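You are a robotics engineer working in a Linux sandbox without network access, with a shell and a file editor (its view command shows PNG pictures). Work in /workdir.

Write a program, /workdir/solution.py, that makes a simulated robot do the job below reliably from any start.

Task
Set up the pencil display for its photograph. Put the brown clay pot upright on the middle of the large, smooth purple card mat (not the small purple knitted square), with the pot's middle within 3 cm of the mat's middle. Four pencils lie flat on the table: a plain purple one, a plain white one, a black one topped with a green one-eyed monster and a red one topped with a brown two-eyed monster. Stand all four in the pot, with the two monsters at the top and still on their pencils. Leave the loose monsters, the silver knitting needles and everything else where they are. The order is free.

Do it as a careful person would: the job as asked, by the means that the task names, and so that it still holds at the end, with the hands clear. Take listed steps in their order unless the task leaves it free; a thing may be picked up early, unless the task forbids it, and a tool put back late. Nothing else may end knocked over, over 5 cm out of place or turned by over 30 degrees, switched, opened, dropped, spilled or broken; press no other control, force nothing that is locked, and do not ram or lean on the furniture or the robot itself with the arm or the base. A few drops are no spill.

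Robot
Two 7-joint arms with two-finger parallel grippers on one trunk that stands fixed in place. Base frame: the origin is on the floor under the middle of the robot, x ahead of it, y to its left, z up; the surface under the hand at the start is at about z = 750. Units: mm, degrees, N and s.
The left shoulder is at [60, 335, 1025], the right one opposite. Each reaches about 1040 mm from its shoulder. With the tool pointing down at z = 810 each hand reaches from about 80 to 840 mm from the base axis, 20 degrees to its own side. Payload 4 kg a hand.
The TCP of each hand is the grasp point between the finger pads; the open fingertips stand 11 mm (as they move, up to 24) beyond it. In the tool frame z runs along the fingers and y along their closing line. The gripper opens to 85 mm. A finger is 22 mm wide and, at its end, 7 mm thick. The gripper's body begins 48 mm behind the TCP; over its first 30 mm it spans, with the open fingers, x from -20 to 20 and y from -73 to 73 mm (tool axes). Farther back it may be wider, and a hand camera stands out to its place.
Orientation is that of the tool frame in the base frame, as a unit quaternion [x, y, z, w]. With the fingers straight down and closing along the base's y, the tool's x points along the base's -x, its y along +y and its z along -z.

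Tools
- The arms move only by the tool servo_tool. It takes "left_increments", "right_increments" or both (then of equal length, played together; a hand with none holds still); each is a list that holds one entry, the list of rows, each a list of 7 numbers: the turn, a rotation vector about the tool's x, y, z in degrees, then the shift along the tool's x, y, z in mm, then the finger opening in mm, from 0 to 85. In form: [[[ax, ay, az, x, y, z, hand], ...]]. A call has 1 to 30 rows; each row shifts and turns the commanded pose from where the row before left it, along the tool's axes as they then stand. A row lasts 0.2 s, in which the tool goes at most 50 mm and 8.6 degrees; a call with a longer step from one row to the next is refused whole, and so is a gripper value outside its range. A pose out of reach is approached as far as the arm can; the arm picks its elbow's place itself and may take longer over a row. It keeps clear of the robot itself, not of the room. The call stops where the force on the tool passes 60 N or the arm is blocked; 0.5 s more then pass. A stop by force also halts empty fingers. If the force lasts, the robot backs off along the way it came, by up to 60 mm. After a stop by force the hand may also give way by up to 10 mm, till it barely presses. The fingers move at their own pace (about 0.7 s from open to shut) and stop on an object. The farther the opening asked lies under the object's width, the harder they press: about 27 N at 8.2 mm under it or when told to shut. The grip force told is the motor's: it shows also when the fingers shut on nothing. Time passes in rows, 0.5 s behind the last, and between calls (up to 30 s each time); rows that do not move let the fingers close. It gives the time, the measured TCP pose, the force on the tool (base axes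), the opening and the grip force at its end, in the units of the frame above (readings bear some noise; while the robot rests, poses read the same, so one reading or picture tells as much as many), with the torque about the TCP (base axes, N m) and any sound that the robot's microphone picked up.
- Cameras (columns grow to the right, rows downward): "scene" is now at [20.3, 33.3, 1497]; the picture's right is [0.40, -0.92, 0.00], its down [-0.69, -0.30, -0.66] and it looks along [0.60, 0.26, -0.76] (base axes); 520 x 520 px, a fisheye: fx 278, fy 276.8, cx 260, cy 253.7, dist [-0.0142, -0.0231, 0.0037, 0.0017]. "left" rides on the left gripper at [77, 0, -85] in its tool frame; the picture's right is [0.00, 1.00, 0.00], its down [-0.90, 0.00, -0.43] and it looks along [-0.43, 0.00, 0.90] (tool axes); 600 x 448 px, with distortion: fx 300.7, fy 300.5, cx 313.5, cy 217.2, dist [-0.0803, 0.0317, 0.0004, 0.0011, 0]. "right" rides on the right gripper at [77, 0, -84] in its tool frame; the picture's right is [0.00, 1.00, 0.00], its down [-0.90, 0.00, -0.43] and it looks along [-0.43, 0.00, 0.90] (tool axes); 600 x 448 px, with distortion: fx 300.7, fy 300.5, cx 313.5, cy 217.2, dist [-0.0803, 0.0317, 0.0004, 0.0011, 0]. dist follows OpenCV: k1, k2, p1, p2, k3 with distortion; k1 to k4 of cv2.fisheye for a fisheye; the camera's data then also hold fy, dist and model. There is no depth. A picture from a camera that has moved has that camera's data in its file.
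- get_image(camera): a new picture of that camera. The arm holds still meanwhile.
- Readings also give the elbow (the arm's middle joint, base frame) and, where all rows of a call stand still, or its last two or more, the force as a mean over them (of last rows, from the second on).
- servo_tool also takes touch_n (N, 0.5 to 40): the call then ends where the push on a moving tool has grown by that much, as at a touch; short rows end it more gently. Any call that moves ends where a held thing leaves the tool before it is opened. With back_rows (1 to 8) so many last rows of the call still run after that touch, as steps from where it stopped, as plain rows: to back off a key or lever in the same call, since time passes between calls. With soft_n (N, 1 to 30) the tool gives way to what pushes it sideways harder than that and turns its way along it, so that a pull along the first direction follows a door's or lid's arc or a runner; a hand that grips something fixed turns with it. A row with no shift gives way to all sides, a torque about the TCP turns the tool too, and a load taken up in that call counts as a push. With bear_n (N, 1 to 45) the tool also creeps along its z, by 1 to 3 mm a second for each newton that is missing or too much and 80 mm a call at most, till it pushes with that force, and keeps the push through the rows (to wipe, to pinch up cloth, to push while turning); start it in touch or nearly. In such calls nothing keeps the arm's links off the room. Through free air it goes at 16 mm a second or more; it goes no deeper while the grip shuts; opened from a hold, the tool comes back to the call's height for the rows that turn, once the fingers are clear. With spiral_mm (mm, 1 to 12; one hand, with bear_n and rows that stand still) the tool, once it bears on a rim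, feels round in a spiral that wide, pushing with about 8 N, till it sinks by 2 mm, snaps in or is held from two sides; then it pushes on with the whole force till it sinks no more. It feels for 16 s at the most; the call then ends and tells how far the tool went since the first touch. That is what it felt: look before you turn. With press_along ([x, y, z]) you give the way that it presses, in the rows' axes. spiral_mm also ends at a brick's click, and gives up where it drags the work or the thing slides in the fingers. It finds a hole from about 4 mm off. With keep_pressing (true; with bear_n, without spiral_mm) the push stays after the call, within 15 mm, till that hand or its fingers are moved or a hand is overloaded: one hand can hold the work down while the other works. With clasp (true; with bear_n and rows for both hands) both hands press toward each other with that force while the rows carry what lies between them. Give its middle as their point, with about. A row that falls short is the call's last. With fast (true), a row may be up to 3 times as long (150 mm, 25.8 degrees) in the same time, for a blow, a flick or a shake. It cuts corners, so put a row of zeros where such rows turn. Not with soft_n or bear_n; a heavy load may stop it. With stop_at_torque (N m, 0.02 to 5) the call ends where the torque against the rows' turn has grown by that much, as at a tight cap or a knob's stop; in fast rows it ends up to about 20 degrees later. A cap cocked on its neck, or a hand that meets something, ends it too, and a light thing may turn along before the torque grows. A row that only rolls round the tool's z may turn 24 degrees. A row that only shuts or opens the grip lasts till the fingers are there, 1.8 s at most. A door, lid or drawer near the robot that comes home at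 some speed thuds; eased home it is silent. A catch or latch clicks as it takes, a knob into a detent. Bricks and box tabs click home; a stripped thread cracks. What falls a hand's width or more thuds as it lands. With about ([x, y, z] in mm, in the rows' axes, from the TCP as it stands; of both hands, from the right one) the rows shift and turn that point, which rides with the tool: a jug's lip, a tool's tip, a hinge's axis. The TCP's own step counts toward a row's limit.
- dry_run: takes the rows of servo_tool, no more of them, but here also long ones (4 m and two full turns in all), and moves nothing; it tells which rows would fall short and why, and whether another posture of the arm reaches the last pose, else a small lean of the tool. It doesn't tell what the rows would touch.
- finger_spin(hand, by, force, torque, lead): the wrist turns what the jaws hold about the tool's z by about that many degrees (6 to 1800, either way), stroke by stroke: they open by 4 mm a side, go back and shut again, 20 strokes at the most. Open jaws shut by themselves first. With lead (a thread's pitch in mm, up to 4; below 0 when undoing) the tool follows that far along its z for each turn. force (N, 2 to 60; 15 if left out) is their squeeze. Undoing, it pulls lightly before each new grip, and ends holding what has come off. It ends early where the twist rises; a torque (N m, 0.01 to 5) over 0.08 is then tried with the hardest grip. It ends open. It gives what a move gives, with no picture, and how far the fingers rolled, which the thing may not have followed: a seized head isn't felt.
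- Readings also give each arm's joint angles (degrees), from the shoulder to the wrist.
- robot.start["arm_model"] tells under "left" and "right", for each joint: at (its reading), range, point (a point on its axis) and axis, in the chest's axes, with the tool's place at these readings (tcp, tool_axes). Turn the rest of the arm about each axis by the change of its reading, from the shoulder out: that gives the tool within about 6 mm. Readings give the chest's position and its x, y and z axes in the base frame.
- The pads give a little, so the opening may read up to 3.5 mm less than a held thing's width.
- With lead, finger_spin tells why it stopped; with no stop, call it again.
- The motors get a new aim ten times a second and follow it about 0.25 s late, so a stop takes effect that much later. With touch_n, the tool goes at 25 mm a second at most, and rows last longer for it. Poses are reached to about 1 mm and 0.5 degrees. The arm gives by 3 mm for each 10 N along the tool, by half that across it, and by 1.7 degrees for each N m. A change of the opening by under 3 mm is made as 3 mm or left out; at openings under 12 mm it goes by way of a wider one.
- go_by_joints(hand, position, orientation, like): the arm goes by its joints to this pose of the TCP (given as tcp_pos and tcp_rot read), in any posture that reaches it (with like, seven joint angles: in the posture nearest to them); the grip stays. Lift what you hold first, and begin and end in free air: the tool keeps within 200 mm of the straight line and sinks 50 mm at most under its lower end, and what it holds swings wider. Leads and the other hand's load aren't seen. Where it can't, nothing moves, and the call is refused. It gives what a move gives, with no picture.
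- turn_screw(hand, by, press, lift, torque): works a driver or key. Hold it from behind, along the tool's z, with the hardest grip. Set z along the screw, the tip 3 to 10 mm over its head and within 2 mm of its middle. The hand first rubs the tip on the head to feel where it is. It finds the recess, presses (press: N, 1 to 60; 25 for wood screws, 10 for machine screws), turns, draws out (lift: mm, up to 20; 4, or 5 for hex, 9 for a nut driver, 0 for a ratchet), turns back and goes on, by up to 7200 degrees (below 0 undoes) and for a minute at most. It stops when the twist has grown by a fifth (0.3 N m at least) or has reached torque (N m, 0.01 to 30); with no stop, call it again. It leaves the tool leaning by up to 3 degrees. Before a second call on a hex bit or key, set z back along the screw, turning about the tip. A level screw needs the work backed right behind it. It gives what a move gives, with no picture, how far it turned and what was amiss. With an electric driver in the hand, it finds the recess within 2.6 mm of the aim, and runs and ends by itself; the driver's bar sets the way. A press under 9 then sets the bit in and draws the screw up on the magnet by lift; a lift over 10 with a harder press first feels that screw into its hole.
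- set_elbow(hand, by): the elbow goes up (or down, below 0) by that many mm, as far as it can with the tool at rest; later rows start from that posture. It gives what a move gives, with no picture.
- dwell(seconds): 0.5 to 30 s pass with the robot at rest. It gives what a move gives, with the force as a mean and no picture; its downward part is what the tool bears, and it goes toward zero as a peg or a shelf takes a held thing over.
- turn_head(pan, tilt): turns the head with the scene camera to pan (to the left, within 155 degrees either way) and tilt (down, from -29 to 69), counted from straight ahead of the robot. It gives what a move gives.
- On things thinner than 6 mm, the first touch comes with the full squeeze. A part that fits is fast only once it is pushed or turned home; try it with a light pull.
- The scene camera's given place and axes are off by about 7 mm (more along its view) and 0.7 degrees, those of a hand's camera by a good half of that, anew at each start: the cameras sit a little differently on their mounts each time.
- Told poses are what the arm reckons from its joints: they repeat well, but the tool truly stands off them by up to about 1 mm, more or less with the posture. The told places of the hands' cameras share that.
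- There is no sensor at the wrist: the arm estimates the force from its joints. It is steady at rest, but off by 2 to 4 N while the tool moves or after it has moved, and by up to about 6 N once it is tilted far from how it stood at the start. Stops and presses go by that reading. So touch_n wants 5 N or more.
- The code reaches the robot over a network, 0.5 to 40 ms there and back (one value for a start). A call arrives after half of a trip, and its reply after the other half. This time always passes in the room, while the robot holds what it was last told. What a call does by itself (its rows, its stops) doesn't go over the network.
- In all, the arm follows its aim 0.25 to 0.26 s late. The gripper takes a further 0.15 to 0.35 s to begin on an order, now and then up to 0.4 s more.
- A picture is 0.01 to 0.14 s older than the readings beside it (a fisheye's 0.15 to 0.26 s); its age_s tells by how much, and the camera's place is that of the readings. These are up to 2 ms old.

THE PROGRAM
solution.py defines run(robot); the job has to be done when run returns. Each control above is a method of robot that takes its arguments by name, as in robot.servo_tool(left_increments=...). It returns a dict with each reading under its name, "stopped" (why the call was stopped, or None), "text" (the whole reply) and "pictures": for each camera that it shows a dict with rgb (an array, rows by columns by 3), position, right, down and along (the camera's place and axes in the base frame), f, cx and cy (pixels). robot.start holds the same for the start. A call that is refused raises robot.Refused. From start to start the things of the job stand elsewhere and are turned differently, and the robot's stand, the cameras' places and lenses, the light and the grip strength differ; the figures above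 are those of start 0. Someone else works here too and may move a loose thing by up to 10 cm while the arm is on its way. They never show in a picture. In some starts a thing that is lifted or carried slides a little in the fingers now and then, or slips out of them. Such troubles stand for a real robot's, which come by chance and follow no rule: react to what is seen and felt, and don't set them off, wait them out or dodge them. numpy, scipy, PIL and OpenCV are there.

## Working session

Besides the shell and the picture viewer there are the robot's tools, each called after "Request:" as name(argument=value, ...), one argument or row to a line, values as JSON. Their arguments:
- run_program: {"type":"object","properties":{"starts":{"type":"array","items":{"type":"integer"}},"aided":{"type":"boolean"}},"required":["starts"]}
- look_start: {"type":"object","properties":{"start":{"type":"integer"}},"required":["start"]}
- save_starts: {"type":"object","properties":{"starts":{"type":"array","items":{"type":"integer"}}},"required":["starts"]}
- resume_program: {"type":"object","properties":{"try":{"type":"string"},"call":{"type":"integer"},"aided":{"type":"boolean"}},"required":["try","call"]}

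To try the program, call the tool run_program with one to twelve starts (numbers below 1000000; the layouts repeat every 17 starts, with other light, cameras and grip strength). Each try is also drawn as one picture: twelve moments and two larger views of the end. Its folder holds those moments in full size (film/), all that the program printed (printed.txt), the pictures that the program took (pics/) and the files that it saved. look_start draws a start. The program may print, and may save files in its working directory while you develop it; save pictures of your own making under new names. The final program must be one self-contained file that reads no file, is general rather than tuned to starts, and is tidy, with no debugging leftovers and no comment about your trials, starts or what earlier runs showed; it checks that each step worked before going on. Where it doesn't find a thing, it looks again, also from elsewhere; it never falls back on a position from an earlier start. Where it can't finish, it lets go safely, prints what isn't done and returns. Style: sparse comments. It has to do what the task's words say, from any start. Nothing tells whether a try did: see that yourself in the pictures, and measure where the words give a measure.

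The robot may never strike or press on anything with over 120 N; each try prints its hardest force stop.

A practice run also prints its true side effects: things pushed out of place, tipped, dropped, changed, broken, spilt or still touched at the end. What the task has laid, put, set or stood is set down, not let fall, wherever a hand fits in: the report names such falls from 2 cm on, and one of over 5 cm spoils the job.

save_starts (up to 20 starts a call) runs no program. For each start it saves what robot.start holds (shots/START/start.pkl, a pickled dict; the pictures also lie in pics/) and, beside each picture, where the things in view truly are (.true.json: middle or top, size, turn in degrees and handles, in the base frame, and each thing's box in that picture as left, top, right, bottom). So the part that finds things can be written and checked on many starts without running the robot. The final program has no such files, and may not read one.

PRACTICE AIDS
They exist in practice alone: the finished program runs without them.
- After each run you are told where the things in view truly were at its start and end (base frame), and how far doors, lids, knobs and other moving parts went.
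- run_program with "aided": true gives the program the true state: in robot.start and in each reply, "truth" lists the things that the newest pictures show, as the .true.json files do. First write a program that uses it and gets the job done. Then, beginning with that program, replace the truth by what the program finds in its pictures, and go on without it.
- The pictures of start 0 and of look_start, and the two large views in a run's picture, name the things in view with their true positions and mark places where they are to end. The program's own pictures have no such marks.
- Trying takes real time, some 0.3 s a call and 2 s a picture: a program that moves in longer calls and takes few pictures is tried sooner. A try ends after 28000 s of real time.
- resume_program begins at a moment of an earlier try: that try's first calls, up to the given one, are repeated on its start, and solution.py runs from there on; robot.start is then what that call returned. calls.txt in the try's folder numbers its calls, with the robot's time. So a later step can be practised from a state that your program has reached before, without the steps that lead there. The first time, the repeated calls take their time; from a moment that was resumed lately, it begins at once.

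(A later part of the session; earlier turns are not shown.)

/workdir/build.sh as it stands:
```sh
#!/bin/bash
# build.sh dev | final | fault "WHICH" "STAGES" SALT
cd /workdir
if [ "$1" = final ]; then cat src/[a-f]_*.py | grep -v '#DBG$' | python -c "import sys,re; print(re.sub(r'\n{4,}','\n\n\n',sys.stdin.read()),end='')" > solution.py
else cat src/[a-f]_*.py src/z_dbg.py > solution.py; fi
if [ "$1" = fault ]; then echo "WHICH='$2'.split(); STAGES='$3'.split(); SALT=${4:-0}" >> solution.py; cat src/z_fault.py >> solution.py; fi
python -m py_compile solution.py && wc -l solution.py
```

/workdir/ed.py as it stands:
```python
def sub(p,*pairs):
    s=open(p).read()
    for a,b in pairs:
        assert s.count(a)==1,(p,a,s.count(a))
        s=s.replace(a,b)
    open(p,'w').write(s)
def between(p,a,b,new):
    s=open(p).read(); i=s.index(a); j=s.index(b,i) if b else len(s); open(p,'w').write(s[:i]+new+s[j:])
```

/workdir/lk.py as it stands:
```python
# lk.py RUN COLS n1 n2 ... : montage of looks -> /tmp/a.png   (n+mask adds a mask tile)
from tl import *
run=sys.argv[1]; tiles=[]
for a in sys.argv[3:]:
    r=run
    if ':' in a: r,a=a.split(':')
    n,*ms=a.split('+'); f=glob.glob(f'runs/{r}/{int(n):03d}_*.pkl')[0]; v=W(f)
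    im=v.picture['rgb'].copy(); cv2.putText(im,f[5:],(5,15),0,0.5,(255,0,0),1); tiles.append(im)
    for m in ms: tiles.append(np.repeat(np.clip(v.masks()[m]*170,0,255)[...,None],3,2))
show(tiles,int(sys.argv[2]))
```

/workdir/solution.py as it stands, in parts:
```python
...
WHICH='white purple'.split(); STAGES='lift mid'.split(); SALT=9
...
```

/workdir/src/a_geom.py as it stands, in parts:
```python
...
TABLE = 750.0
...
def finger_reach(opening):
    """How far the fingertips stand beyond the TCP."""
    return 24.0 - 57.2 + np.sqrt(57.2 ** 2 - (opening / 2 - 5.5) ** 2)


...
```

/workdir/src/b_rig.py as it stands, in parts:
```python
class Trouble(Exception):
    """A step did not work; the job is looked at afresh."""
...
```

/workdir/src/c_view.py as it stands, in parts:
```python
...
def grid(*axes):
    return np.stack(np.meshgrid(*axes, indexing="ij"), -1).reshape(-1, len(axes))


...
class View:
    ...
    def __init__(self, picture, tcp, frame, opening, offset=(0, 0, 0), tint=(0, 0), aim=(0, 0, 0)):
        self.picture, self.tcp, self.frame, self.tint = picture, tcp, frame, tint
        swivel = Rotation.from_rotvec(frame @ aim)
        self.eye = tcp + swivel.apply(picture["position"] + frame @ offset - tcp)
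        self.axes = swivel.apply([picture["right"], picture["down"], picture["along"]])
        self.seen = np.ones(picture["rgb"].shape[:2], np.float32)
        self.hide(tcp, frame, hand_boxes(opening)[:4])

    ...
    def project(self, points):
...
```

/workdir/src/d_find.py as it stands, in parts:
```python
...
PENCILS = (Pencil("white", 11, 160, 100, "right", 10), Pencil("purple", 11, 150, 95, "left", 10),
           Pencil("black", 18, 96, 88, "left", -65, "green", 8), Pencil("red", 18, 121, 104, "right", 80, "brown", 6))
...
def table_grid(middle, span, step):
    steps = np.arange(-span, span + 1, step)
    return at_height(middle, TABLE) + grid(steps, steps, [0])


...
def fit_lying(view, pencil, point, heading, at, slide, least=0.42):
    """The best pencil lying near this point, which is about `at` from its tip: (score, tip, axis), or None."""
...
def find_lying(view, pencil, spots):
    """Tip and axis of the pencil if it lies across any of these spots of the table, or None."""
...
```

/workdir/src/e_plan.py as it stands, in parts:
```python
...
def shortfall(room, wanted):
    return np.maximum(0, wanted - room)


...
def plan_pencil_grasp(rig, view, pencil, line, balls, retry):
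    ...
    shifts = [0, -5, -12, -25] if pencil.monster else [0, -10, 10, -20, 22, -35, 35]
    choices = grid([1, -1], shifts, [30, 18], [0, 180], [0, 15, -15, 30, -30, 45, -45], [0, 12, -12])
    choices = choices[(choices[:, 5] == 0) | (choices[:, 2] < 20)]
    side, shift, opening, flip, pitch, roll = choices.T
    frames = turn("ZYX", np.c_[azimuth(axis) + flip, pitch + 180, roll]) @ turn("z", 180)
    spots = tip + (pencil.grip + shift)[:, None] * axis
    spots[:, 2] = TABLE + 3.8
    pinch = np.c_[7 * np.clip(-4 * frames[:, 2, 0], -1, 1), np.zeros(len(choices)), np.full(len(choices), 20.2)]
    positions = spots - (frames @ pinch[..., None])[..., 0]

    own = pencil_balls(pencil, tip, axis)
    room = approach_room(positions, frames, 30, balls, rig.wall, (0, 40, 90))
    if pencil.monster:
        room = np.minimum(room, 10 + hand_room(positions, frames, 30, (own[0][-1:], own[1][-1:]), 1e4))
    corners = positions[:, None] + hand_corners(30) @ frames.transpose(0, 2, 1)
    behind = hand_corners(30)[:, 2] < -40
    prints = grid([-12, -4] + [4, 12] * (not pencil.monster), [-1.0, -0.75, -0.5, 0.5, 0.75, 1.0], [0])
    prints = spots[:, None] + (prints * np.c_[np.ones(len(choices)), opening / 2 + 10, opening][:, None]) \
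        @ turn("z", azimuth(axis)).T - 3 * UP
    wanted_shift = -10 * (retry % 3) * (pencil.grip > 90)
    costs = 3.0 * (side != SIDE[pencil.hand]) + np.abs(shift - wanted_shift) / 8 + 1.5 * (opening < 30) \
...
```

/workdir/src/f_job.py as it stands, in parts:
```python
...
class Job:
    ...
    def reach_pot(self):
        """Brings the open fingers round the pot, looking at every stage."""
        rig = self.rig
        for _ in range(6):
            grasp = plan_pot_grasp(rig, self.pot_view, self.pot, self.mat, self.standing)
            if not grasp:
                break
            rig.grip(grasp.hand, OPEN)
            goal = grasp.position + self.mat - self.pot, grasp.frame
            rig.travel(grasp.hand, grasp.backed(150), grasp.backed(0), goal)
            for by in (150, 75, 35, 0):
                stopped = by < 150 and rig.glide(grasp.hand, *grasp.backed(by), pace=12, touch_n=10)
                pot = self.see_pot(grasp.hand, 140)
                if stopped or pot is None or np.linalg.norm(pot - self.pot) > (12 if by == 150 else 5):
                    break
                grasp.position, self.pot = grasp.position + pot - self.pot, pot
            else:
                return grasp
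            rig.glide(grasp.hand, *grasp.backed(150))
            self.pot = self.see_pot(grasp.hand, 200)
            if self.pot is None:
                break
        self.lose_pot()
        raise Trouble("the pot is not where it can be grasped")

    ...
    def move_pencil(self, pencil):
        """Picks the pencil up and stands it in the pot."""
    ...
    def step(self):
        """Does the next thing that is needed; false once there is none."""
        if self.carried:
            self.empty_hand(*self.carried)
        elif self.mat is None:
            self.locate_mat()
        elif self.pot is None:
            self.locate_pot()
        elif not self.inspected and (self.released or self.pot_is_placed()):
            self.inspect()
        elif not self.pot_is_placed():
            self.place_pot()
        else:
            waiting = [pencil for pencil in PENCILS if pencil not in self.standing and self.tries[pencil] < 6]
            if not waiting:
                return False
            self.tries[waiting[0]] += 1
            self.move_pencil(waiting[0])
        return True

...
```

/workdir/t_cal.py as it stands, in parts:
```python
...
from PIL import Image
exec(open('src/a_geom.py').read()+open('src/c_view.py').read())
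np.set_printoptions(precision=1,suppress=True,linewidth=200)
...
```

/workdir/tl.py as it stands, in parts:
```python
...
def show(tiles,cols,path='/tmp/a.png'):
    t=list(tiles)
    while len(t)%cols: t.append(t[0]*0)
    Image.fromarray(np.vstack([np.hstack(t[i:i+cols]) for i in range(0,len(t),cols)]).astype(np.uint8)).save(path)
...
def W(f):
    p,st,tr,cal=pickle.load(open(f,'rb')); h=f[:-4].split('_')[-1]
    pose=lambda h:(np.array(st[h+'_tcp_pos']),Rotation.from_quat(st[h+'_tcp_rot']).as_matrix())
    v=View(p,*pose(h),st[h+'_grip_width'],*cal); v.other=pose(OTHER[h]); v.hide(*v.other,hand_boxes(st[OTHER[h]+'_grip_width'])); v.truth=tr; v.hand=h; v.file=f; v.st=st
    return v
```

```bash
cd /workdir && python lk.py 029_start3 2 44 46 47 48 && python - <<'EOF'
from tl import *
v=W('runs/029_start3/047_descend_left.pkl'); print(v.tcp,(v.frame*100),v.st['left_grip_width'],v.st['left_force'])
w=v.st['left_grip_width']
for s in(1,-1):
  print([ (v.tcp+v.frame@[x,s*(w/2+y),finger_reach(w)]) for x in(-11,11) for y in (0,7)])
EOF
grep -n "" runs/029_start10/log.txt | sed 's/ black(.*//' | cut -c1-170 | sed -n 56,100p
```

```text
[878.4  42.  779.2] [[ 80.2  26.8  53.3]
 [ 32.4 -94.6  -1.2]
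 [ 50.2  18.2 -84.6]] 18.1 [0.3, 1.2, 3.7]
[array([884.7,  29.6, 755.1]), array([886.6,  23. , 756.4]), array([902.4,  36.7, 766.2]), array([904.3,  30.1, 767.4])]
[array([879.9,  46.7, 751.8]), array([878. ,  53.4, 750.6]), array([897.5,  53.8, 762.9]), array([895.7,  60.5, 761.6])]
56:   plan cost 0.0 best 0.0
57:   INJECT mid [714.1 -45.1 976.6]
58:TROUBLE injected drop
59:> move_pencil white t102 cpu3 rss263
60:   t109 right travel [ 342.  -40. 1041.] 2 [ 27.  11. -31.  98.  17.  66. -63.] dq3 far221
61:  look 20 overview right t109  pot(839,0,784)/0 white(757,23,757)/92 purple(520,115,754)/90
62:   plan cost 5.0 best 5.0
63:   t114 right travel [ 566. -273.  899.] 1 [ -12.   39.  -32.   85.   22.   62. -114.] dq4 far314
64:  look 21 reach_pencil right t114  pot(839,0,784)/0 white(757,23,757)/92 purple(520,115,754)/90
65:TROUBLE the white pencil is no longer where it was
66:> move_pencil white t114 cpu4 rss263
67:   t118 right travel [ 342.  -40. 1041.] 1 [ 25.  11. -34.  98.  18.  67. -64.] dq0 far228
68:  look 22 overview right t118  pot(839,0,784)/0 white(757,23,757)/92 purple(520,115,754)/90
69:   plan cost 5.6 best 5.6
70:   t125 right travel [ 566. -268.  899.] 1 [-15.  40. -38.  85.  26.  63.  62.] dq1 far267
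71:  look 23 reach_pencil right t125  pot(839,0,784)/0 white(757,23,757)/92 purple(520,115,754)/90
72:TROUBLE the white pencil is no longer where it was
73:> move_pencil white t125 cpu4 rss263
74:   t132 right travel [ 342.  -40. 1041.] 1 [ 26.  11. -33.  98.  18.  67. -63.] dq1 far228
75:  look 24 overview right t132  pot(839,0,784)/0 white(757,23,757)/92 purple(520,115,754)/90
76:   plan cost 3.1 best 3.1
77:   t139 right travel [ 566. -269.  899.] 1 [-15.  41. -38.  85.  27.  63.  62.] dq0 far267
78:  look 25 reach_pencil right t139  pot(839,0,784)/0 white(757,23,757)/92 purple(520,115,754)/90
79:TROUBLE the white pencil is no longer where it was
80:> move_pencil white t139 cpu5 rss263
81:   t146 right travel [ 342.  -40. 1041.] 1 [ 26.  11. -32.  98.  18.  67. -64.] dq2 far228
82:  look 26 overview right t146  pot(839,0,784)/0 white(757,23,757)/92 purple(520,115,754)/90
83:   t149 right travel [ 562.  -40. 1041.] 1 [ 17.  34. -31.  66.  25.  76. -47.] dq1 far116
84:  look 27 overview right t149  pot(839,0,784)/0 white(757,23,757)/92 purple(520,115,754)/90
85:   plan cost 7.3 best 7.3
86:   t152 right travel [736.   4. 896.] 1 [  6.  56. -39.  65.  35.  40.  -3.] dq1 far65
87:  look 28 reach_pencil right t152  pot(839,0,784)/0 white(757,23,757)/92 purple(520,115,754)/90
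88:   plan cost 6.0 best 6.0
89:  look 29 descend right t156  pot(839,0,784)/0 white(757,23,757)/92 purple(520,115,754)/90
90:   descend 55 (0.75, 1.0, 1.0) [ 0.3 -0.4  0. ]
91:  look 30 descend right t158  pot(839,0,784)/0 white(757,23,757)/92 purple(520,115,754)/90
92:   descend 16 (0.63, 0.98, 0.86) [-0.6  0.8  0. ]
93:   stopped: stopped in row 5 (right hand): the force on the tool changed by as much as was asked; the 
94:   touch [ 0.3 -0.3  2.9]
95:  look 31 descend right t161  pot(839,0,784)/0 white(757,23,757)/92 purple(520,115,754)/90
96:   descend 0 (0.6, 0.98, 0.82) [ 0.3 -0.4  0. ]
97:   held (array([-86.7,   0. , -21.8]), array([ 0.9, -0. ,  0.5])) 8.0
98:> stand right white t165 cpu5 rss263
99:TROUBLE the white pencil sits badly in the fingers
100:> lay_down right white t165 cpu6 rss263
```

View /tmp/a.png

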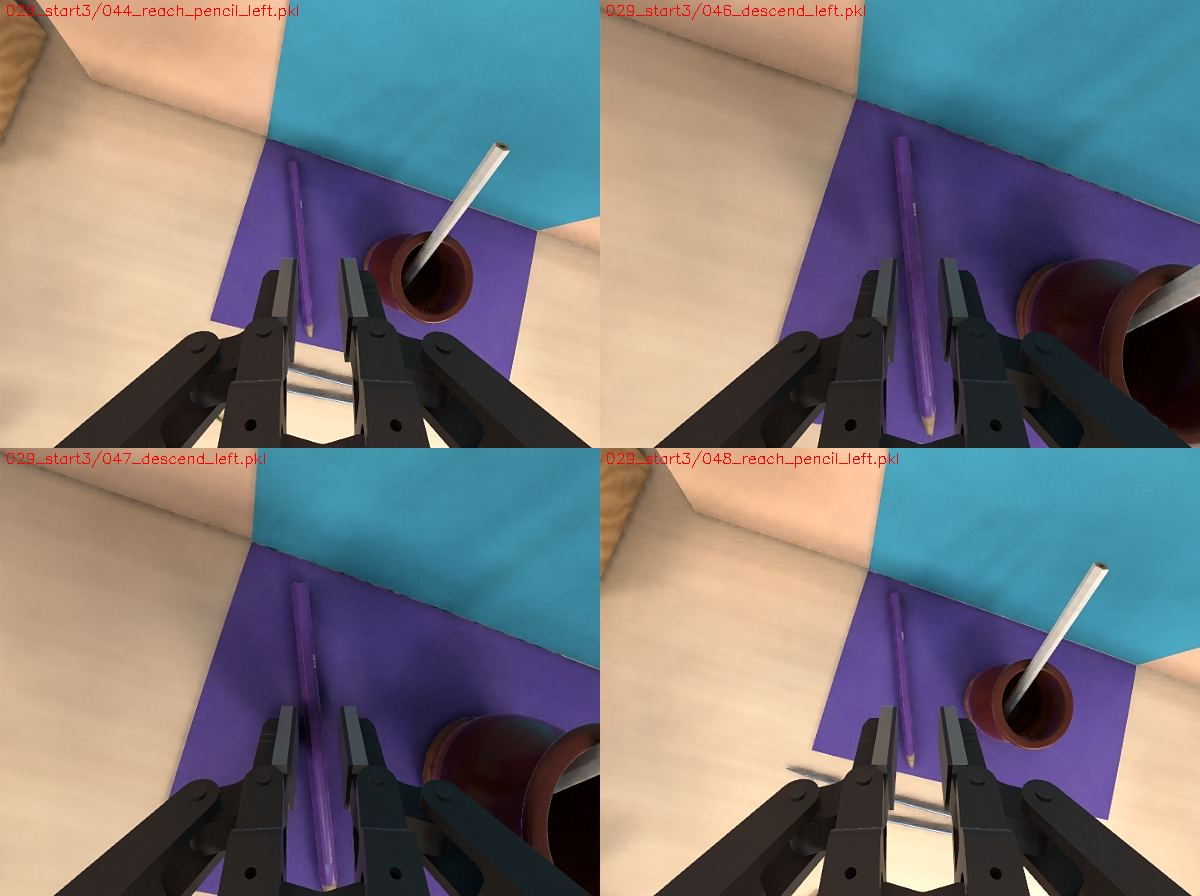

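```bash
cd /workdir && python - <<'EOF'
from tl import *
T=[]
for n in(20,21,22,24):
    v=W(glob.glob(f'runs/029_start10/{n:03d}_*.pkl')[0]); p=PENCILS[0]
    sp=table_grid(v.eye+[100,0,0],420,3); sp=sp[(sp[:,0]>220)&(sp[:,0]<930)]
    fit_lying.last.clear(); l=find_lying(v,p,sp); print(l,find_lying.last,fit_lying.last)
    im=v.picture['rgb'].copy()
    if l:
        for t in(0,160): cv2.circle(im,tuple(v.project(l[0]+t*l[1]).astype(int).tolist()),4,(255,0,0))
    T.append(im)
show(T,2)
EOF
```

```text
(array([ 566.3, -208. ,  753.8]), array([-0., -1.,  0.])) 0.31499562 [(0.3, 0.55, 1.0), (0.3, 0.55, 1.0), (0.31, 0.56, 1.0), (0.31, 0.56, 1.0), (0.0, 0.0, 0.0), (0.0, 0.0, 0.0)]
None 0 []
(array([ 568.2, -353.1,  753.8]), array([-0.,  1.,  0.])) 0.3069416 [(0.3, 0.55, 1.0), (0.25, 0.72, 0.55), (0.31, 0.56, 1.0), (0.31, 0.56, 1.0), (0.0, 0.0, 0.0), (0.0, 0.0, 0.0)]
(array([ 569.1, -352.9,  753.8]), array([-0.,  1.,  0.])) 0.31512687 [(0.31, 0.57, 1.0), (0.31, 0.56, 1.0), (0.32, 0.57, 1.0), (0.32, 0.57, 1.0), (0.0, 0.0, 0.0), (0.0, 0.0, 0.0)]
```

View /tmp/a.png

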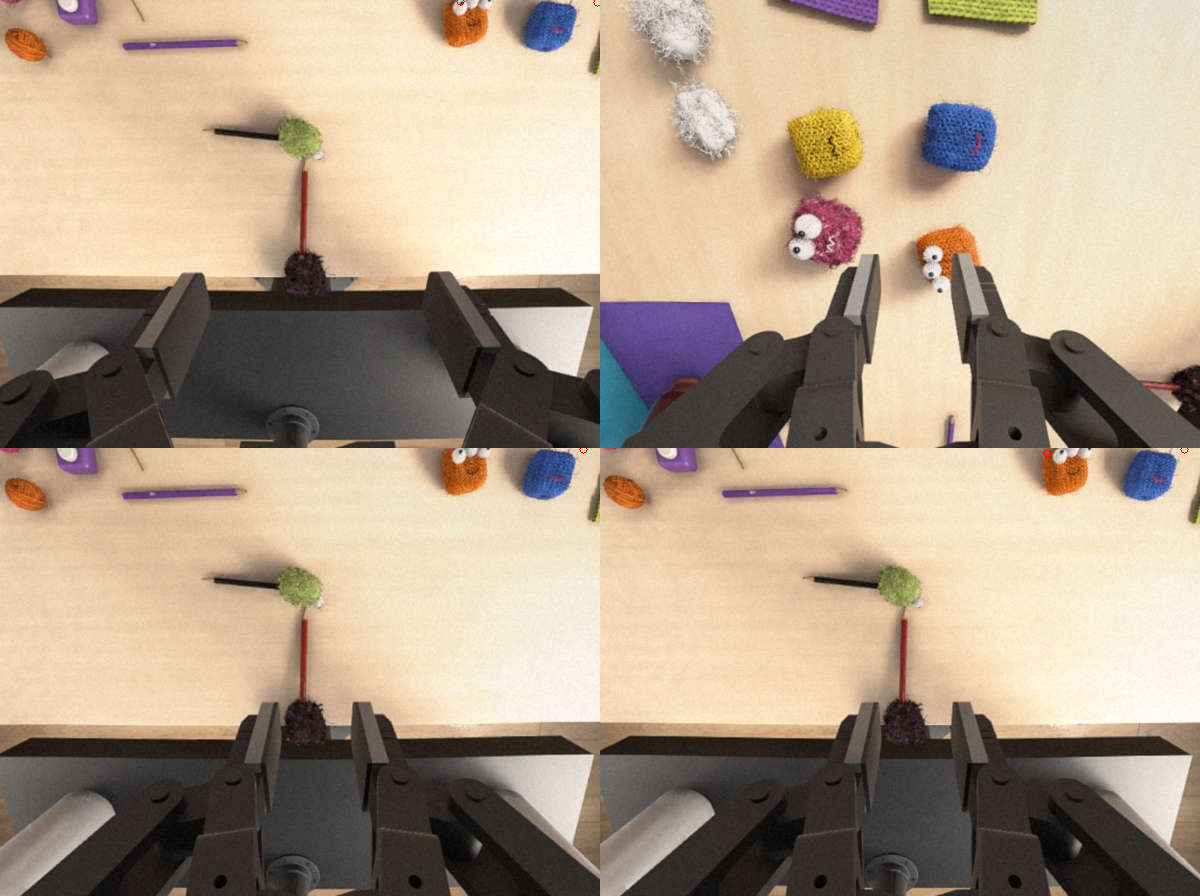

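```bash
cd /workdir && cat > /tmp/e.py <<'EOF'
import sys; sys.path.insert(0,'/workdir')
from ed import sub
sub('src/c_view.py',
('''        self.seen = np.ones(picture["rgb"].shape[:2], np.float32)
''','''        self.seen = np.pad(np.ones(picture["rgb"][8:-8, 8:-8].shape[:2], np.float32), 8)
'''))
sub('src/e_plan.py',
('''    positions = spots - (frames @ pinch[..., None])[..., 0]

''','''    positions = spots - (frames @ pinch[..., None])[..., 0]
    fingertips = grid([-11, 11], [-16, 16], [finger_reach(18)])
    positions[:, 2] += shortfall(positions[:, 2] + (frames[:, 2] @ fingertips.T).min(1), TABLE)

'''))
EOF
python /tmp/e.py; python -c "
from tl import *
print(finger_reach(18),finger_reach(30))"; (OMP_NUM_THREADS=1 python t_end6.py 0 > /tmp/o0 &  OMP_NUM_THREADS=1 python t_end6.py 1 > /tmp/o1; wait); cat /tmp/o0 /tmp/o1 | grep -v "'false', 'none'\]"
```

```text
23.89281916318373 23.205584829873004
runs/017_start4/052_overview_left.pkl purple ['none', 'along'] 0.51
runs/019_start49/003_overview_right.pkl purple ['ok', 'along'] 0.31
runs/020_start55/003_overview_right.pkl purple ['ok', 'none'] 0.0
runs/021_start72/003_overview_right.pkl purple ['ok', 'none'] 0.0
('overview', 'purple', 'along', 'along') 1
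('overview', 'purple', 'along', 'ok') 5
('overview', 'purple', 'false', 'false') 13
('overview', 'purple', 'none', 'along') 1
('overview', 'purple', 'none', 'none') 108
('overview', 'purple', 'ok', 'along') 1
('overview', 'purple', 'ok', 'none') 2
('overview', 'purple', 'ok', 'ok') 76
('overview', 'white', 'along', 'ok') 4
('overview', 'white', 'false', 'false') 18
('overview', 'white', 'false', 'none') 1
('overview', 'white', 'none', 'none') 146
('overview', 'white', 'ok', 'ok') 38
('reach', 'purple', 'along', 'ok') 10
('reach', 'purple', 'ok', 'ok') 82
('reach', 'white', 'along', 'ok') 4
('reach', 'white', 'none', 'none') 1
('reach', 'white', 'ok', 'ok') 68
runs/021_start66/003_overview_right.pkl purple ['none', 'along'] 0.31
('overview', 'purple', 'along', 'along') 1
('overview', 'purple', 'along', 'ok') 3
('overview', 'purple', 'false', 'false') 17
('overview', 'purple', 'false', 'none') 1
('overview', 'purple', 'none', 'along') 1
('overview', 'purple', 'none', 'none') 115
('overview', 'purple', 'ok', 'ok') 79
('overview', 'white', 'along', 'along') 1
('overview', 'white', 'along', 'ok') 2
('overview', 'white', 'false', 'false') 20
('overview', 'white', 'false', 'none') 1
('overview', 'white', 'none', 'none') 154
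('overview', 'white', 'ok', 'ok') 39
('reach', 'purple', 'along', 'ok') 7
('reach', 'purple', 'ok', 'ok') 93
('reach', 'white', 'along', 'ok') 4
('reach', 'white', 'ok', 'ok') 62
```

```bash
cd /workdir && cp src/*.py bak/v10/; ./build.sh fault "white purple" "lift mid" 9
```

```text
1392 solution.py
```

Request:
run_program(
  starts=[3,10,5,15],
  aided=true,
)

```text
start 3: the program ran to its end; ended at 497 s after 285 calls; force stops 0; side effects: none; picture: runs/030_start3/film.png
truly, at the start (base frame, mm): clay pot middle [692.0, -107.0, 783.0], turned 175.0 degrees; display mat middle [886.0, -50.0, 751.0], turned -90.0 degrees; blunt pencil middle [570.0, 65.0, 754.0], turned -90.0 degrees; clay pot top [692.0, -107.0, 755.0], turned 175.0 degrees; blunt pencil middle [490.0, -190.0, 754.0], turned -90.0 degrees; pencil middle [463.0, -14.0, 761.0], turned -14.0 degrees; pencil middle [359.0, -75.0, 759.0], turned -92.0 degrees; row counter button middle [610.0, 185.0, 774.0], slid to -0.0 (shut 0.0, open 4.0); three-eyed monster topper middle [588.0, -261.0, 771.0], turned -76.0 degrees; row counter middle [620.0, 185.0, 761.0], turned -90.0 degrees; yarn oddment middle [570.0, 250.0, 766.0], turned -90.0 degrees; one-eyed monster topper middle [453.0, -76.0, 765.0], turned -14.0 degrees; eyeless monster topper middle [585.0, -359.0, 766.0], turned -98.0 degrees; yarn strand middle [684.0, 95.0, 751.0]; yarn oddment middle [630.0, 262.0, 766.0], turned -40.0 degrees; knitting mill crank middle [640.0, 381.0, 918.0], turned to 0.0 degrees (shut 0.0, open 360.0)
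truly, at the end (base frame, mm): clay pot middle [887.0, -47.0, 784.0], turned 175.0 degrees; display mat middle [886.0, -50.0, 751.0], turned -90.0 degrees; blunt pencil middle [910.0, -47.0, 822.0], turned -132.0 degrees; clay pot top [887.0, -47.0, 756.0], turned 175.0 degrees; blunt pencil middle [907.0, -31.0, 825.0], turned -135.0 degrees; pencil middle [889.0, -65.0, 812.0], turned 20.0 degrees; pencil middle [881.0, -23.0, 822.0], turned 134.0 degrees; knitting mill crank middle [640.0, 381.0, 918.0], turned to 0.0 degrees (shut 0.0, open 360.0); needle ring middle [640.0, 495.0, 901.0], turned to 0.0 degrees (shut 0.0, open 360.0); eyeless monster topper middle [585.0, -359.0, 766.0], turned -98.0 degrees; yarn oddment middle [570.0, 250.0, 766.0], turned -90.0 degrees; three-eyed monster topper middle [588.0, -261.0, 771.0], turned -76.0 degrees; yarn oddment middle [630.0, 262.0, 766.0], turned -40.0 degrees; knitted square middle [576.0, -484.0, 753.0], its own corners [[537.0, -431.0, 754.0], [544.0, -532.0, 753.0], [613.0, -537.0, 753.0], [606.0, -437.0, 753.0]], 100% lying open; eyeless monster topper middle [679.0, -356.0, 766.0], turned -80.0 degrees; row counter middle [620.0, 185.0, 761.0], turned -90.0 degrees
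truly, parts that move: row counter button slides from 0 (shut) to 4 (open) mm: -0 at the start, -0 to -0 on the way, -0 at the end; knitting mill crank turns from 0 (shut) to 360 (open) degrees: 0 at the start, 0 to 0 on the way, 0 at the end; needle ring turns from 0 (shut) to 360 (open) degrees: 0 at the start, 0 to 0 on the way, 0 at the end
Looking again: injected drop
Looking again: the white pencil sits badly in the fingers
Looking again: injected drop
Looking again: the purple pencil sits badly in the fingers
The display is set up.

start 10: the program ran to its end; ended at 538 s after 332 calls; force stops 0; side effects: none; picture: runs/030_start10/film.png
truly, at the start (base frame, mm): clay pot middle [625.0, -92.0, 783.0], turned 49.0 degrees; display mat middle [836.0, 0.0, 751.0], turned -90.0 degrees; blunt pencil middle [520.0, 115.0, 754.0], turned -90.0 degrees; clay pot top [625.0, -92.0, 755.0], turned 49.0 degrees; blunt pencil middle [440.0, -140.0, 754.0], turned -90.0 degrees; pencil middle [413.0, 36.0, 761.0], turned -14.0 degrees; pencil middle [309.0, -25.0, 759.0], turned -92.0 degrees; eyeless monster topper middle [535.0, -309.0, 766.0], turned -98.0 degrees; three-eyed monster topper middle [538.0, -211.0, 771.0], turned -76.0 degrees; eyeless monster topper middle [629.0, -306.0, 766.0], turned -80.0 degrees; shaggy monster topper middle [638.0, -235.0, 773.0], turned -110.0 degrees; row counter button middle [560.0, 235.0, 774.0], slid to -0.0 (shut 0.0, open 4.0); knitting mill crank middle [590.0, 431.0, 918.0], turned to 0.0 degrees (shut 0.0, open 360.0); knitted square middle [526.0, -434.0, 753.0], its own corners [[487.0, -381.0, 754.0], [494.0, -482.0, 753.0], [563.0, -487.0, 753.0], [556.0, -387.0, 753.0]], 100%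 lying open; row counter middle [570.0, 235.0, 761.0], turned -90.0 degrees; yarn oddment middle [520.0, 300.0, 766.0], turned -90.0 degrees
truly, at the end (base frame, mm): clay pot middle [837.0, 1.0, 784.0], turned 46.0 degrees; display mat middle [836.0, 0.0, 751.0], turned -90.0 degrees; blunt pencil middle [846.0, 24.0, 822.0], turned -174.0 degrees; clay pot top [837.0, 1.0, 756.0], turned 46.0 degrees; blunt pencil middle [854.0, 21.0, 824.0], turned 166.0 degrees; pencil middle [853.0, -9.0, 813.0], turned -5.0 degrees; pencil middle [830.0, 25.0, 823.0], turned 151.0 degrees; knitting mill crank middle [590.0, 431.0, 918.0], turned to 0.0 degrees (shut 0.0, open 360.0); needle ring middle [590.0, 545.0, 901.0], turned to 0.0 degrees (shut 0.0, open 360.0); yarn oddment middle [520.0, 300.0, 766.0], turned -90.0 degrees; eyeless monster topper middle [535.0, -309.0, 766.0], turned -98.0 degrees; yarn oddment middle [580.0, 312.0, 766.0], turned -40.0 degrees; knitted square middle [526.0, -434.0, 753.0], its own corners [[487.0, -381.0, 754.0], [494.0, -482.0, 753.0], [563.0, -487.0, 753.0], [556.0, -387.0, 753.0]], 100% lying open; three-eyed monster topper middle [538.0, -211.0, 771.0], turned -76.0 degrees; row counter middle [570.0, 235.0, 761.0], turned -90.0 degrees; eyeless monster topper middle [629.0, -306.0, 766.0], turned -80.0 degrees
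truly, parts that move: row counter button slides from 0 (shut) to 4 (open) mm: -0 at the start, -0 to -0 on the way, -0 at the end; knitting mill crank turns from 0 (shut) to 360 (open) degrees: 0 at the start, 0 to 0 on the way, 0 at the end; needle ring turns from 0 (shut) to 360 (open) degrees: 0 at the start, 0 to 0 on the way, 0 at the end
Looking again: injected drop
Looking again: the white pencil sits badly in the fingers
Looking again: the right arm was stopped: stopped (right hand): the held thing left the tool; the commanded pose is now the measured one
Looking again: the white pencil is not in the fingers
Looking again: injected drop
The display is set up.

start 5: the program ran to its end; ended at 518 s after 293 calls; force stops 0; side effects: none; picture: runs/030_start5/film.png
truly, at the start (base frame, mm): clay pot middle [547.0, -150.0, 783.0], turned -78.0 degrees; display mat middle [836.0, -50.0, 751.0], turned -90.0 degrees; blunt pencil middle [520.0, 65.0, 754.0], turned -90.0 degrees; clay pot top [547.0, -150.0, 755.0], turned -78.0 degrees; blunt pencil middle [440.0, -190.0, 754.0], turned -90.0 degrees; pencil middle [413.0, -14.0, 761.0], turned -14.0 degrees; pencil middle [309.0, -75.0, 759.0], turned -92.0 degrees; three-eyed monster topper middle [538.0, -261.0, 771.0], turned -76.0 degrees; eyeless monster topper middle [535.0, -359.0, 766.0], turned -98.0 degrees; shaggy monster topper middle [638.0, -285.0, 773.0], turned -110.0 degrees; eyeless monster topper middle [629.0, -356.0, 766.0], turned -80.0 degrees; row counter button middle [560.0, 185.0, 774.0], slid to -0.0 (shut 0.0, open 4.0); one-eyed monster topper middle [403.0, -76.0, 765.0], turned -14.0 degrees; knitting mill crank middle [590.0, 381.0, 918.0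], turned to 0.0 degrees (shut 0.0, open 360.0); yarn oddment middle [520.0, 250.0, 766.0], turned -90.0 degrees; row counter middle [570.0, 185.0, 761.0], turned -90.0 degrees
truly, at the end (base frame, mm): clay pot middle [837.0, -60.0, 784.0], turned -83.0 degrees; display mat middle [836.0, -50.0, 751.0], turned -90.0 degrees; blunt pencil middle [860.0, -67.0, 822.0], turned 62.0 degrees; clay pot top [837.0, -60.0, 756.0], turned -83.0 degrees; blunt pencil middle [793.0, -1.0, 756.0], turned 71.0 degrees; pencil middle [841.0, -78.0, 813.0], turned -114.0 degrees; pencil middle [843.0, -35.0, 823.0], turned 106.0 degrees; knitting mill crank middle [590.0, 381.0, 918.0], turned to 0.0 degrees (shut 0.0, open 360.0); needle ring middle [590.0, 495.0, 901.0], turned to 0.0 degrees (shut 0.0, open 360.0); eyeless monster topper middle [535.0, -359.0, 766.0], turned -98.0 degrees; yarn oddment middle [520.0, 250.0, 766.0], turned -90.0 degrees; three-eyed monster topper middle [538.0, -261.0, 771.0], turned -76.0 degrees; yarn oddment middle [580.0, 262.0, 766.0], turned -40.0 degrees; knitted square middle [526.0, -484.0, 753.0], its own corners [[487.0, -431.0, 754.0], [494.0, -532.0, 753.0], [563.0, -537.0, 753.0], [556.0, -437.0, 753.0]], 100% lying open; eyeless monster topper middle [629.0, -356.0, 766.0], turned -80.0 degrees; shaggy monster topper middle [638.0, -285.0, 773.0], turned -110.0 degrees
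truly, parts that move: row counter button slides from 0 (shut) to 4 (open) mm: -0 at the start, -0 to -0 on the way, -0 at the end; knitting mill crank turns from 0 (shut) to 360 (open) degrees: 0 at the start, 0 to 0 on the way, 0 at the end; needle ring turns from 0 (shut) to 360 (open) degrees: 0 at the start, 0 to 0 on the way, 0 at the end; counter reset button slides from 0 (shut) to 4 (open) mm: -0 at the start, -0 to -0 on the way, -0 at the end
Looking again: injected drop
Looking again: the white pencil cannot be grasped where it lies
Looking again: the white pencil cannot be grasped where it lies
Looking again: the white pencil cannot be grasped where it lies
Looking again: the white pencil cannot be grasped where it lies
Looking again: the white pencil cannot be grasped where it lies
Looking again: injected drop
Looking again: the purple pencil sits badly in the fingers
Not done: the white pencil is not in the pot

start 15: the program ran to its end; ended at 396 s after 226 calls; force stops 0; side effects: none; picture: runs/030_start15/film.png
truly, at the start (base frame, mm): clay pot middle [600.0, -157.0, 783.0], turned 97.0 degrees; display mat middle [836.0, -50.0, 751.0], turned -90.0 degrees; blunt pencil middle [520.0, 65.0, 754.0], turned -90.0 degrees; clay pot top [600.0, -157.0, 755.0], turned 97.0 degrees; blunt pencil middle [440.0, -190.0, 754.0], turned -90.0 degrees; pencil middle [413.0, -14.0, 761.0], turned -14.0 degrees; pencil middle [309.0, -75.0, 759.0], turned -92.0 degrees; row counter button middle [560.0, 185.0, 774.0], slid to -0.0 (shut 0.0, open 4.0); row counter middle [570.0, 185.0, 761.0], turned -90.0 degrees; yarn strand middle [634.0, 95.0, 751.0]; yarn oddment middle [520.0, 250.0, 766.0], turned -90.0 degrees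; knitting mill crank middle [590.0, 381.0, 918.0], turned to 0.0 degrees (shut 0.0, open 360.0); yarn oddment middle [580.0, 262.0, 766.0], turned -40.0 degrees; yarn oddment middle [640.0, 250.0, 766.0], turned 10.0 degrees; eyeless monster topper middle [535.0, -359.0, 766.0], turned -98.0 degrees; three-eyed monster topper middle [538.0, -261.0, 771.0], turned -76.0 degrees
truly, at the end (base frame, mm): clay pot middle [853.0, -43.0, 784.0], turned 101.0 degrees; display mat middle [837.0, -51.0, 751.0], turned -90.0 degrees; blunt pencil middle [868.0, -25.0, 822.0], turned -28.0 degrees; clay pot top [853.0, -43.0, 756.0], turned 101.0 degrees; blunt pencil middle [878.0, -37.0, 824.0], turned 79.0 degrees; pencil middle [851.0, -60.0, 812.0], turned -26.0 degrees; pencil middle [848.0, -18.0, 823.0], turned 125.0 degrees; knitting mill crank middle [590.0, 381.0, 918.0], turned to 0.0 degrees (shut 0.0, open 360.0); needle ring middle [590.0, 495.0, 901.0], turned to 0.0 degrees (shut 0.0, open 360.0); eyeless monster topper middle [535.0, -359.0, 766.0], turned -98.0 degrees; yarn oddment middle [520.0, 250.0, 766.0], turned -90.0 degrees; three-eyed monster topper middle [538.0, -261.0, 771.0], turned -76.0 degrees; yarn oddment middle [580.0, 262.0, 766.0], turned -40.0 degrees; knitted square middle [526.0, -484.0, 753.0], its own corners [[487.0, -431.0, 754.0], [494.0, -532.0, 753.0], [563.0, -537.0, 753.0], [556.0, -437.0, 753.0]], 100% lying open; eyeless monster topper middle [629.0, -356.0, 766.0], turned -80.0 degrees; shaggy monster topper middle [638.0, -285.0, 773.0], turned -110.0 degrees
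truly, parts that move: row counter button slides from 0 (shut) to 4 (open) mm: -0 at the start, -0 to -0 on the way, -0 at the end; knitting mill crank turns from 0 (shut) to 360 (open) degrees: 0 at the start, 0 to 0 on the way, 0 at the end; needle ring turns from 0 (shut) to 360 (open) degrees: 0 at the start, 0 to 0 on the way, 0 at the end; counter reset button slides from 0 (shut) to 4 (open) mm: -0 at the start, -0 to -0 on the way, -0 at the end
Looking again: injected drop
Looking again: injected drop
The display is set up.
```

```bash
cd /workdir && ls runs | tail -5 && for f in src/[a-f]_*.py; do cmp $f bak/v10/$(basename $f); done; grep -c "^WHICH" solution.py; python sm.py 030 | cut -c1-700; grep -n "" runs/030_start5/log.txt | sed 's/ black(.*//' | cut -c1-170 | awk '/INJECT/{n++} n>=1' | head -30; ls runs/030_start5/*.pkl | sed -n 18,28p
```

```text
029_start6
030_start10
030_start15
030_start3
030_start5
1
030_start3    t497  we:39/32/z825 pe:0/30/z822 bk:-84/35/z812 rd:104/34/z822 | 54:INJECT mid  | 55:cted drop | 58:MOVE white [ 490 -190  754]>[834 -38 755] | 77:white pencil sits badly in the fingers | 78:lay | 80:REFUSED | 87:MOVE white [834 -38 755]>[531 -82 754] | 132:MOVE purple [570  65 754]>[521  97 754] | 134:MOVE purple [521  97 754]>[489 120 754] | 151:INJECT mid  | 152:cted drop | 155:MOVE purple [489 120 754]>[867  53 755] | 174:purple pencil sits badly in the fingers | 175:lay | 181:MOVE purple [867  53 755]>[451  61 754]
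030_start5    t518  we:127/91/z756 pe:-17/31/z822 bk:-77/33/z813 rd:77/32/z823 | 14:MOVE pot [ 547 -150  783]>[ 628 -139  783] | 61:INJECT mid  | 62:cted drop | 73:white pencil cannot be grasped where it lies | 77:white pencil cannot be grasped where it lies | 81:white pencil cannot be grasped where it lies | 85:white pencil cannot be grasped where it lies | 89:white pencil cannot be grasped where it lies | 111:INJECT mid  | 112:cted drop | 115:MOVE purple [520  65 754]>[831  15 755] | 155:purple pencil sits badly in the fingers | 156:lay | 162:MOVE purple [831  14 755]>[548  62 754] | 184:slip purple [-74.6   0.   21.8] [1. 0. 0.] True
030_start10    t538  we:50/32/z824 pe:69/29/z822 bk:-32/33/z813 rd:106/35/z823 | 56:INJECT mid  | 57:cted drop | 60:MOVE white [ 440 -140  754]>[790  42 755] | 107:white pencil sits badly in the fingers | 108:lay | 114:MOVE white [790  42 755]>[493 -64 754] | 131:right arm was stopped: stopped (right hand): the | 134:MOVE white [493 -64 754]>[539 -12 754] | 148:stopped in row 8 (right hand): the held thing left the tool; the com | 149:white pencil is not in the fingers | 173:slip white [-90.3   0.   21.9] [ 1.  0. -0.] True | 235:INJECT lift  | 236:cted drop | 239:MOVE purple [520 115 754]>[514  80 754]
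030_start15    t396  we:13/33/z824 pe:50/29/z822 bk:-97/35/z812 rd:101/32/z823 | 56:INJECT mid  | 57:cted drop | 60:MOVE white [ 440 -190  754]>[746 -35 758] | 117:INJECT lift  | 118:cted drop | 121:MOVE purple [520  65 754]>[530  58 754] | 193:MOVE pot [840 -48 784]>[853 -43 784]
62:   INJECT mid [730.2 -95.9 971.7]
63:TROUBLE injected drop
64:> move_pencil white t108 cpu4 rss249
65:   t115 right travel [ 342.  -40. 1041.] 2 [ 26.  11. -31.  99.  17.  66. -63.] dq3 far196
66:  look 23 overview right t115  pot(837,-54,784)/0 white(808,-52,821)/90 purple(520,65,754)/90
67:   t117 right travel [ 562.  -40. 1041.] 1 [ 17.  34. -32.  66.  26.  76. -47.] dq0 far56
68:  look 24 overview right t117  pot(837,-54,784)/0 white(808,-52,821)/90 purple(520,65,754)/90
69:   t120 right travel [ 620.  -40. 1026.] 1 [ 15.  30. -37.  92.  68.  50. -85.] dq1 far36
70:  look 25 overview right t120  pot(837,-54,784)/0 white(808,-52,821)/90 purple(520,65,754)/90
71:   plan cost 13.9 best 13.9
72:   t136 right travel [765. -92. 897.] 2 [ -8.  61. -60.  68.  66.  50. 150.] dq2 far112
73:  look 26 reach_pencil right t136  pot(837,-54,784)/0 white(808,-52,821)/90 purple(520,65,754)/90
74:TROUBLE the white pencil cannot be grasped where it lies
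75:> move_pencil white t136 cpu4 rss249
76:   plan cost 15.2 best 15.2
77:  look 27 reach_pencil right t136  pot(837,-54,784)/0 white(808,-52,821)/90 purple(520,65,754)/90
78:TROUBLE the white pencil cannot be grasped where it lies
79:> move_pencil white t136 cpu5 rss249
80:   plan cost 12.7 best 12.7
81:  look 28 reach_pencil right t136  pot(837,-54,784)/0 white(808,-52,821)/90 purple(520,65,754)/90
82:TROUBLE the white pencil cannot be grasped where it lies
83:> move_pencil white t136 cpu5 rss249
84:   plan cost 13.9 best 13.9
85:  look 29 reach_pencil right t136  pot(837,-54,784)/0 white(808,-52,821)/90 purple(520,65,754)/90
86:TROUBLE the white pencil cannot be grasped where it lies
87:> move_pencil white t136 cpu6 rss249
88:   plan cost 15.2 best 15.2
89:  look 30 reach_pencil right t136  pot(837,-54,784)/0 white(808,-52,821)/90 purple(520,65,754)/90
90:TROUBLE the white pencil cannot be grasped where it lies
91:> move_pencil purple t136 cpu6 rss249
runs/030_start5/018_sight_pot_right.pkl
runs/030_start5/019_reach_pencil_right.pkl
runs/030_start5/020_descend_right.pkl
runs/030_start5/021_descend_right.pkl
runs/030_start5/022_descend_right.pkl
runs/030_start5/023_overview_right.pkl
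runs/030_start5/024_overview_right.pkl
runs/030_start5/025_overview_right.pkl
runs/030_start5/026_reach_pencil_right.pkl
runs/030_start5/027_reach_pencil_right.pkl
runs/030_start5/028_reach_pencil_right.pkl
```

```bash
cd /workdir && python lk.py 030_start5 2 25 26 && grep -n "" runs/030_start5/log.txt | sed 's/ black(.*//' | cut -c1-150 | sed -n 91,116p; grep -n "" runs/030_start15/log.txt | sed 's/white(.*purple/ purple/' | cut -c1-190 | sed -n 176,215p
```

```text
91:> move_pencil purple t136 cpu6 rss249
92:   plan cost 0.0 best 0.0
93:   t147 left travel [521.  88. 899.] 3 [  10.   40.  -31.   83.   22.   63. -135.] dq0 far116
94:  look 31 reach_pencil left t147  pot(837,-54,784)/0 white(808,-52,821)/90 purple(520,65,754)/90
95:   plan cost 0.0 best 0.0
96:  look 32 descend left t151  pot(837,-54,784)/0 white(808,-52,821)/90 purple(520,65,754)/90
97:   descend 55 (0.75, 1.0, 1.0) [ 0.5 -0.   0. ]
98:  look 33 descend left t153  pot(837,-54,784)/0 white(808,-52,821)/90 purple(520,65,754)/90
99:   descend 16 (0.74, 0.99, 1.0) [-0.5  0.   0. ]
100:   stopped: stopped in row 5 (left hand): the force on the tool changed by as much as was asked; the c
101:   touch [ 0.4  0.3 -1. ]
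102:  look 34 descend left t156  pot(837,-54,784)/0 white(808,-52,821)/90 purple(520,65,754)/90
103:   descend 0 (0.65, 1.0, 0.86) [0. 0. 0.]
104:   held (array([-95.2,   0. ,  19.9]), array([ 1., -0.,  0.])) 8.1
105:> stand left purple t160 cpu7 rss249
106:   insertion [ 0  5 20 27  1] [0. 0. 0.]
107:   plan cost 0.0 best 0.0
108:   goal near other arm -23.104616293106165
109:   goal near other arm -23.10461629309808
110:   goal near other arm -23.104616293092562
111:   t170 right travel [ 430. -340. 1090.] 2 [-28.  10. -32.  89.   5.  82.  -4.] dq5 far275
112:   INJECT mid [727.2  18.8 971. ]
113:TROUBLE injected drop
114:> move_pencil purple t184 cpu7 rss255
115:   t189 left travel [ 342.   40. 1041.] 2 [ 25.  11. -33.  98.  17.  67. -64.] dq1 far203
116:  look 35 overview left t189  pot(837,-54,784)/0 white(808,-52,821)/90 purple(831,15,755)/90
176:   insertion [-10   5  50  23   1] [2.  1.3 0. ]
177:   plan cost 6.2 best 6.2
178:   t297 left travel [777.   7. 947.] 3 [ -9.  56. -44.  85.  27.  -5.  27.] dq4 far148
179:  look 49 see_held right t297  pot(840,-48,784)/0  purple(859,-37,819)/34 black(781,10,921)/22 red(309,-75,759)/84
180:   see_held (array([ 3.5, -1. ,  0. ]), 0.79, 0.96, 0.7)
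181:   drift [2. 2. 0.]
182:   helderr black [-1.8  0.2 -1.2] tilt2 held [-87.    0.   27.2] [ 1.   0.  -0.2] False
183:  look 50 see_held right t302  pot(840,-48,784)/0  purple(859,-37,819)/34 black(852,-76,918)/22 red(309,-75,759)/84
184:   see_held (array([-3.,  2.,  0.]), 0.83, 0.98, 0.73)
185:   drift [2. 2. 0.]
186:   helderr black [-1.  -0.  -1.8] tilt-1 held [-87.5   0.   24.6] [ 1.   0.  -0.1] False
187:  look 51 see_held right t305  pot(840,-48,784)/0  purple(859,-37,819)/34 black(854,-76,868)/22 red(309,-75,759)/84
188:   see_held (array([-0.5,  0.5,  0. ]), 0.6, 0.72, 0.65)
189:   drift [2. 2. 0.]
190:   helderr black [-0.8 -0.  -2. ] tilt-1 held [-87.6   0.   24.3] [ 1.   0.  -0.1] False
191:> withdraw left black t310 cpu10 rss265
192:> inspect t315 cpu10 rss265
193:   t323 left travel [660. 127. 949.] 3 [-24.  43. -32. 104. -84.  28. -44.] dq1 far228
194:  look 52 sight_pot left t323  pot(853,-43,784)/0  purple(864,-22,824)/26 black(851,-61,812)/36 red(309,-75,759)/84
195:  look 53 sight_pot right t323  pot(853,-43,784)/0  purple(864,-22,824)/26 black(851,-61,812)/36 red(309,-75,759)/84
196:   pot [12.5  5.7  0. ] [array([11.,  7.,  0.]), array([14.,  7.,  0.])]
197:   standing? black (array([ -7.,  15.,  -2., -22.,   4.]), 0.69, array([100.,  37.], dtype=float32), array([100.,  80.], dtype=float32))
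198:   standing? purple (array([-20.,   8.,   8.,  19.,   0.]), 0.74, array([100.,  99.], dtype=float32), array([0, 0]))
199:   standing? white (array([-15. , -13.5,  22. ,   4. ,   0. ]), 0.21, array([23., 72.], dtype=float32), array([0, 0]))
200:   = mat [838.  -47.7 750. ] pot [854.6 -42.  750. ] [('black', -82, 32), ('purple', 21, 27), ('white', 25, 34)]
201:> move_pencil red t323 cpu11 rss265
202:   plan cost 0.0 best 0.0
203:   t335 right travel [283. -75. 899.] 2 [ 15.  22. -43. 118.  20.  48. 108.] dq1 far245
204:  look 54 reach_pencil right t335  pot(853,-43,784)/0  purple(864,-22,824)/26 black(851,-61,812)/36 red(309,-75,759)/84
205:   plan cost 0.0 best 0.0
206:  look 55 descend right t339  pot(853,-43,784)/0  purple(864,-22,824)/26 black(851,-61,812)/36 red(309,-75,759)/84
207:   descend 55 (1.05, 1.0, 1.0) [0. 1. 0.]
208:  look 56 descend right t341  pot(853,-43,784)/0  purple(864,-22,824)/26 black(851,-61,812)/36 red(309,-75,759)/84
209:   descend 16 (0.95, 0.91, 1.0) [0.  0.5 0. ]
210:   stopped: stopped in row 5 (right hand): the force on the tool changed by as much as was asked; the 
211:   touch [0.1 0.2 0. ]
212:  look 57 descend right t344  pot(853,-43,784)/0  purple(864,-22,824)/26 black(851,-61,812)/36 red(309,-75,759)/84
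213:   descend 0 (0.87, 0.84, 1.0) [0.  0.5 0. ]
214:   held (array([-103.3,   -0. ,   23.7]), array([ 1. ,  0. , -0.1])) 8.2
215:> stand right red t348 cpu11 rss265
```

View /tmp/a.png

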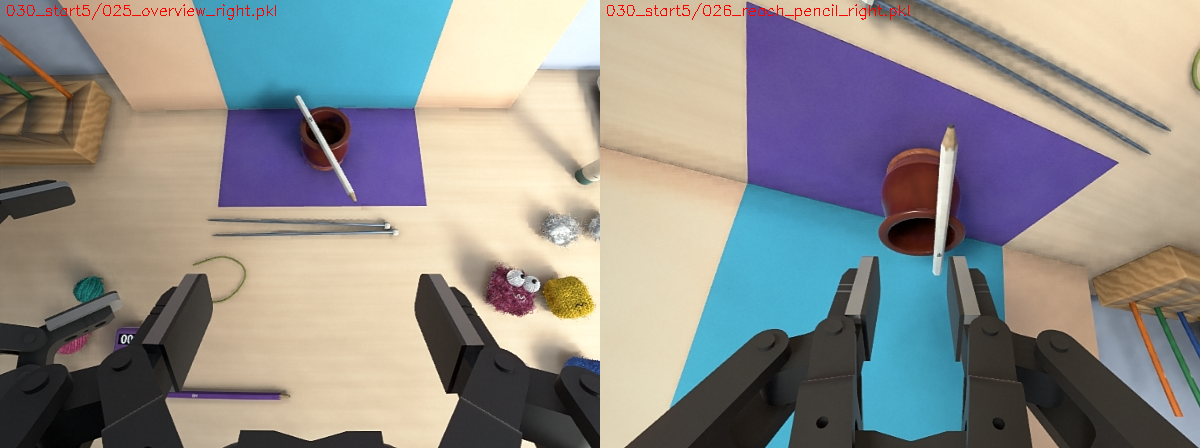

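```bash
cd /workdir && cat > /tmp/e.py <<'EOF'
import sys; sys.path.insert(0,'/workdir')
from ed import sub
sub('src/f_job.py',
('''            waiting = [pencil for pencil in PENCILS if pencil not in self.standing and self.tries[pencil] < 6]
            if not waiting:
                return False
            self.tries[waiting[0]] += 1
            self.move_pencil(waiting[0])
''','''            waiting = [pencil for pencil in PENCILS if pencil not in self.standing and self.tries[pencil] < 8]
            if not waiting:
                return False
            pencil = min(waiting, key=lambda other: self.tries[other] >= 5)
            self.tries[pencil] += 1
            self.move_pencil(pencil)
'''),
('''            if not grasp:
                raise Trouble(f"the {pencil.colour} pencil cannot be grasped where it lies")
''','''            if not grasp:
                self.overviews.clear()
                raise Trouble(f"the {pencil.colour} pencil cannot be grasped where it lies")
'''))
EOF
python /tmp/e.py && mkdir -p bak/v11 && cp src/*.py bak/v11/ && ./build.sh fault "white purple" "lift mid" 9
```

```text
1394 solution.py
```

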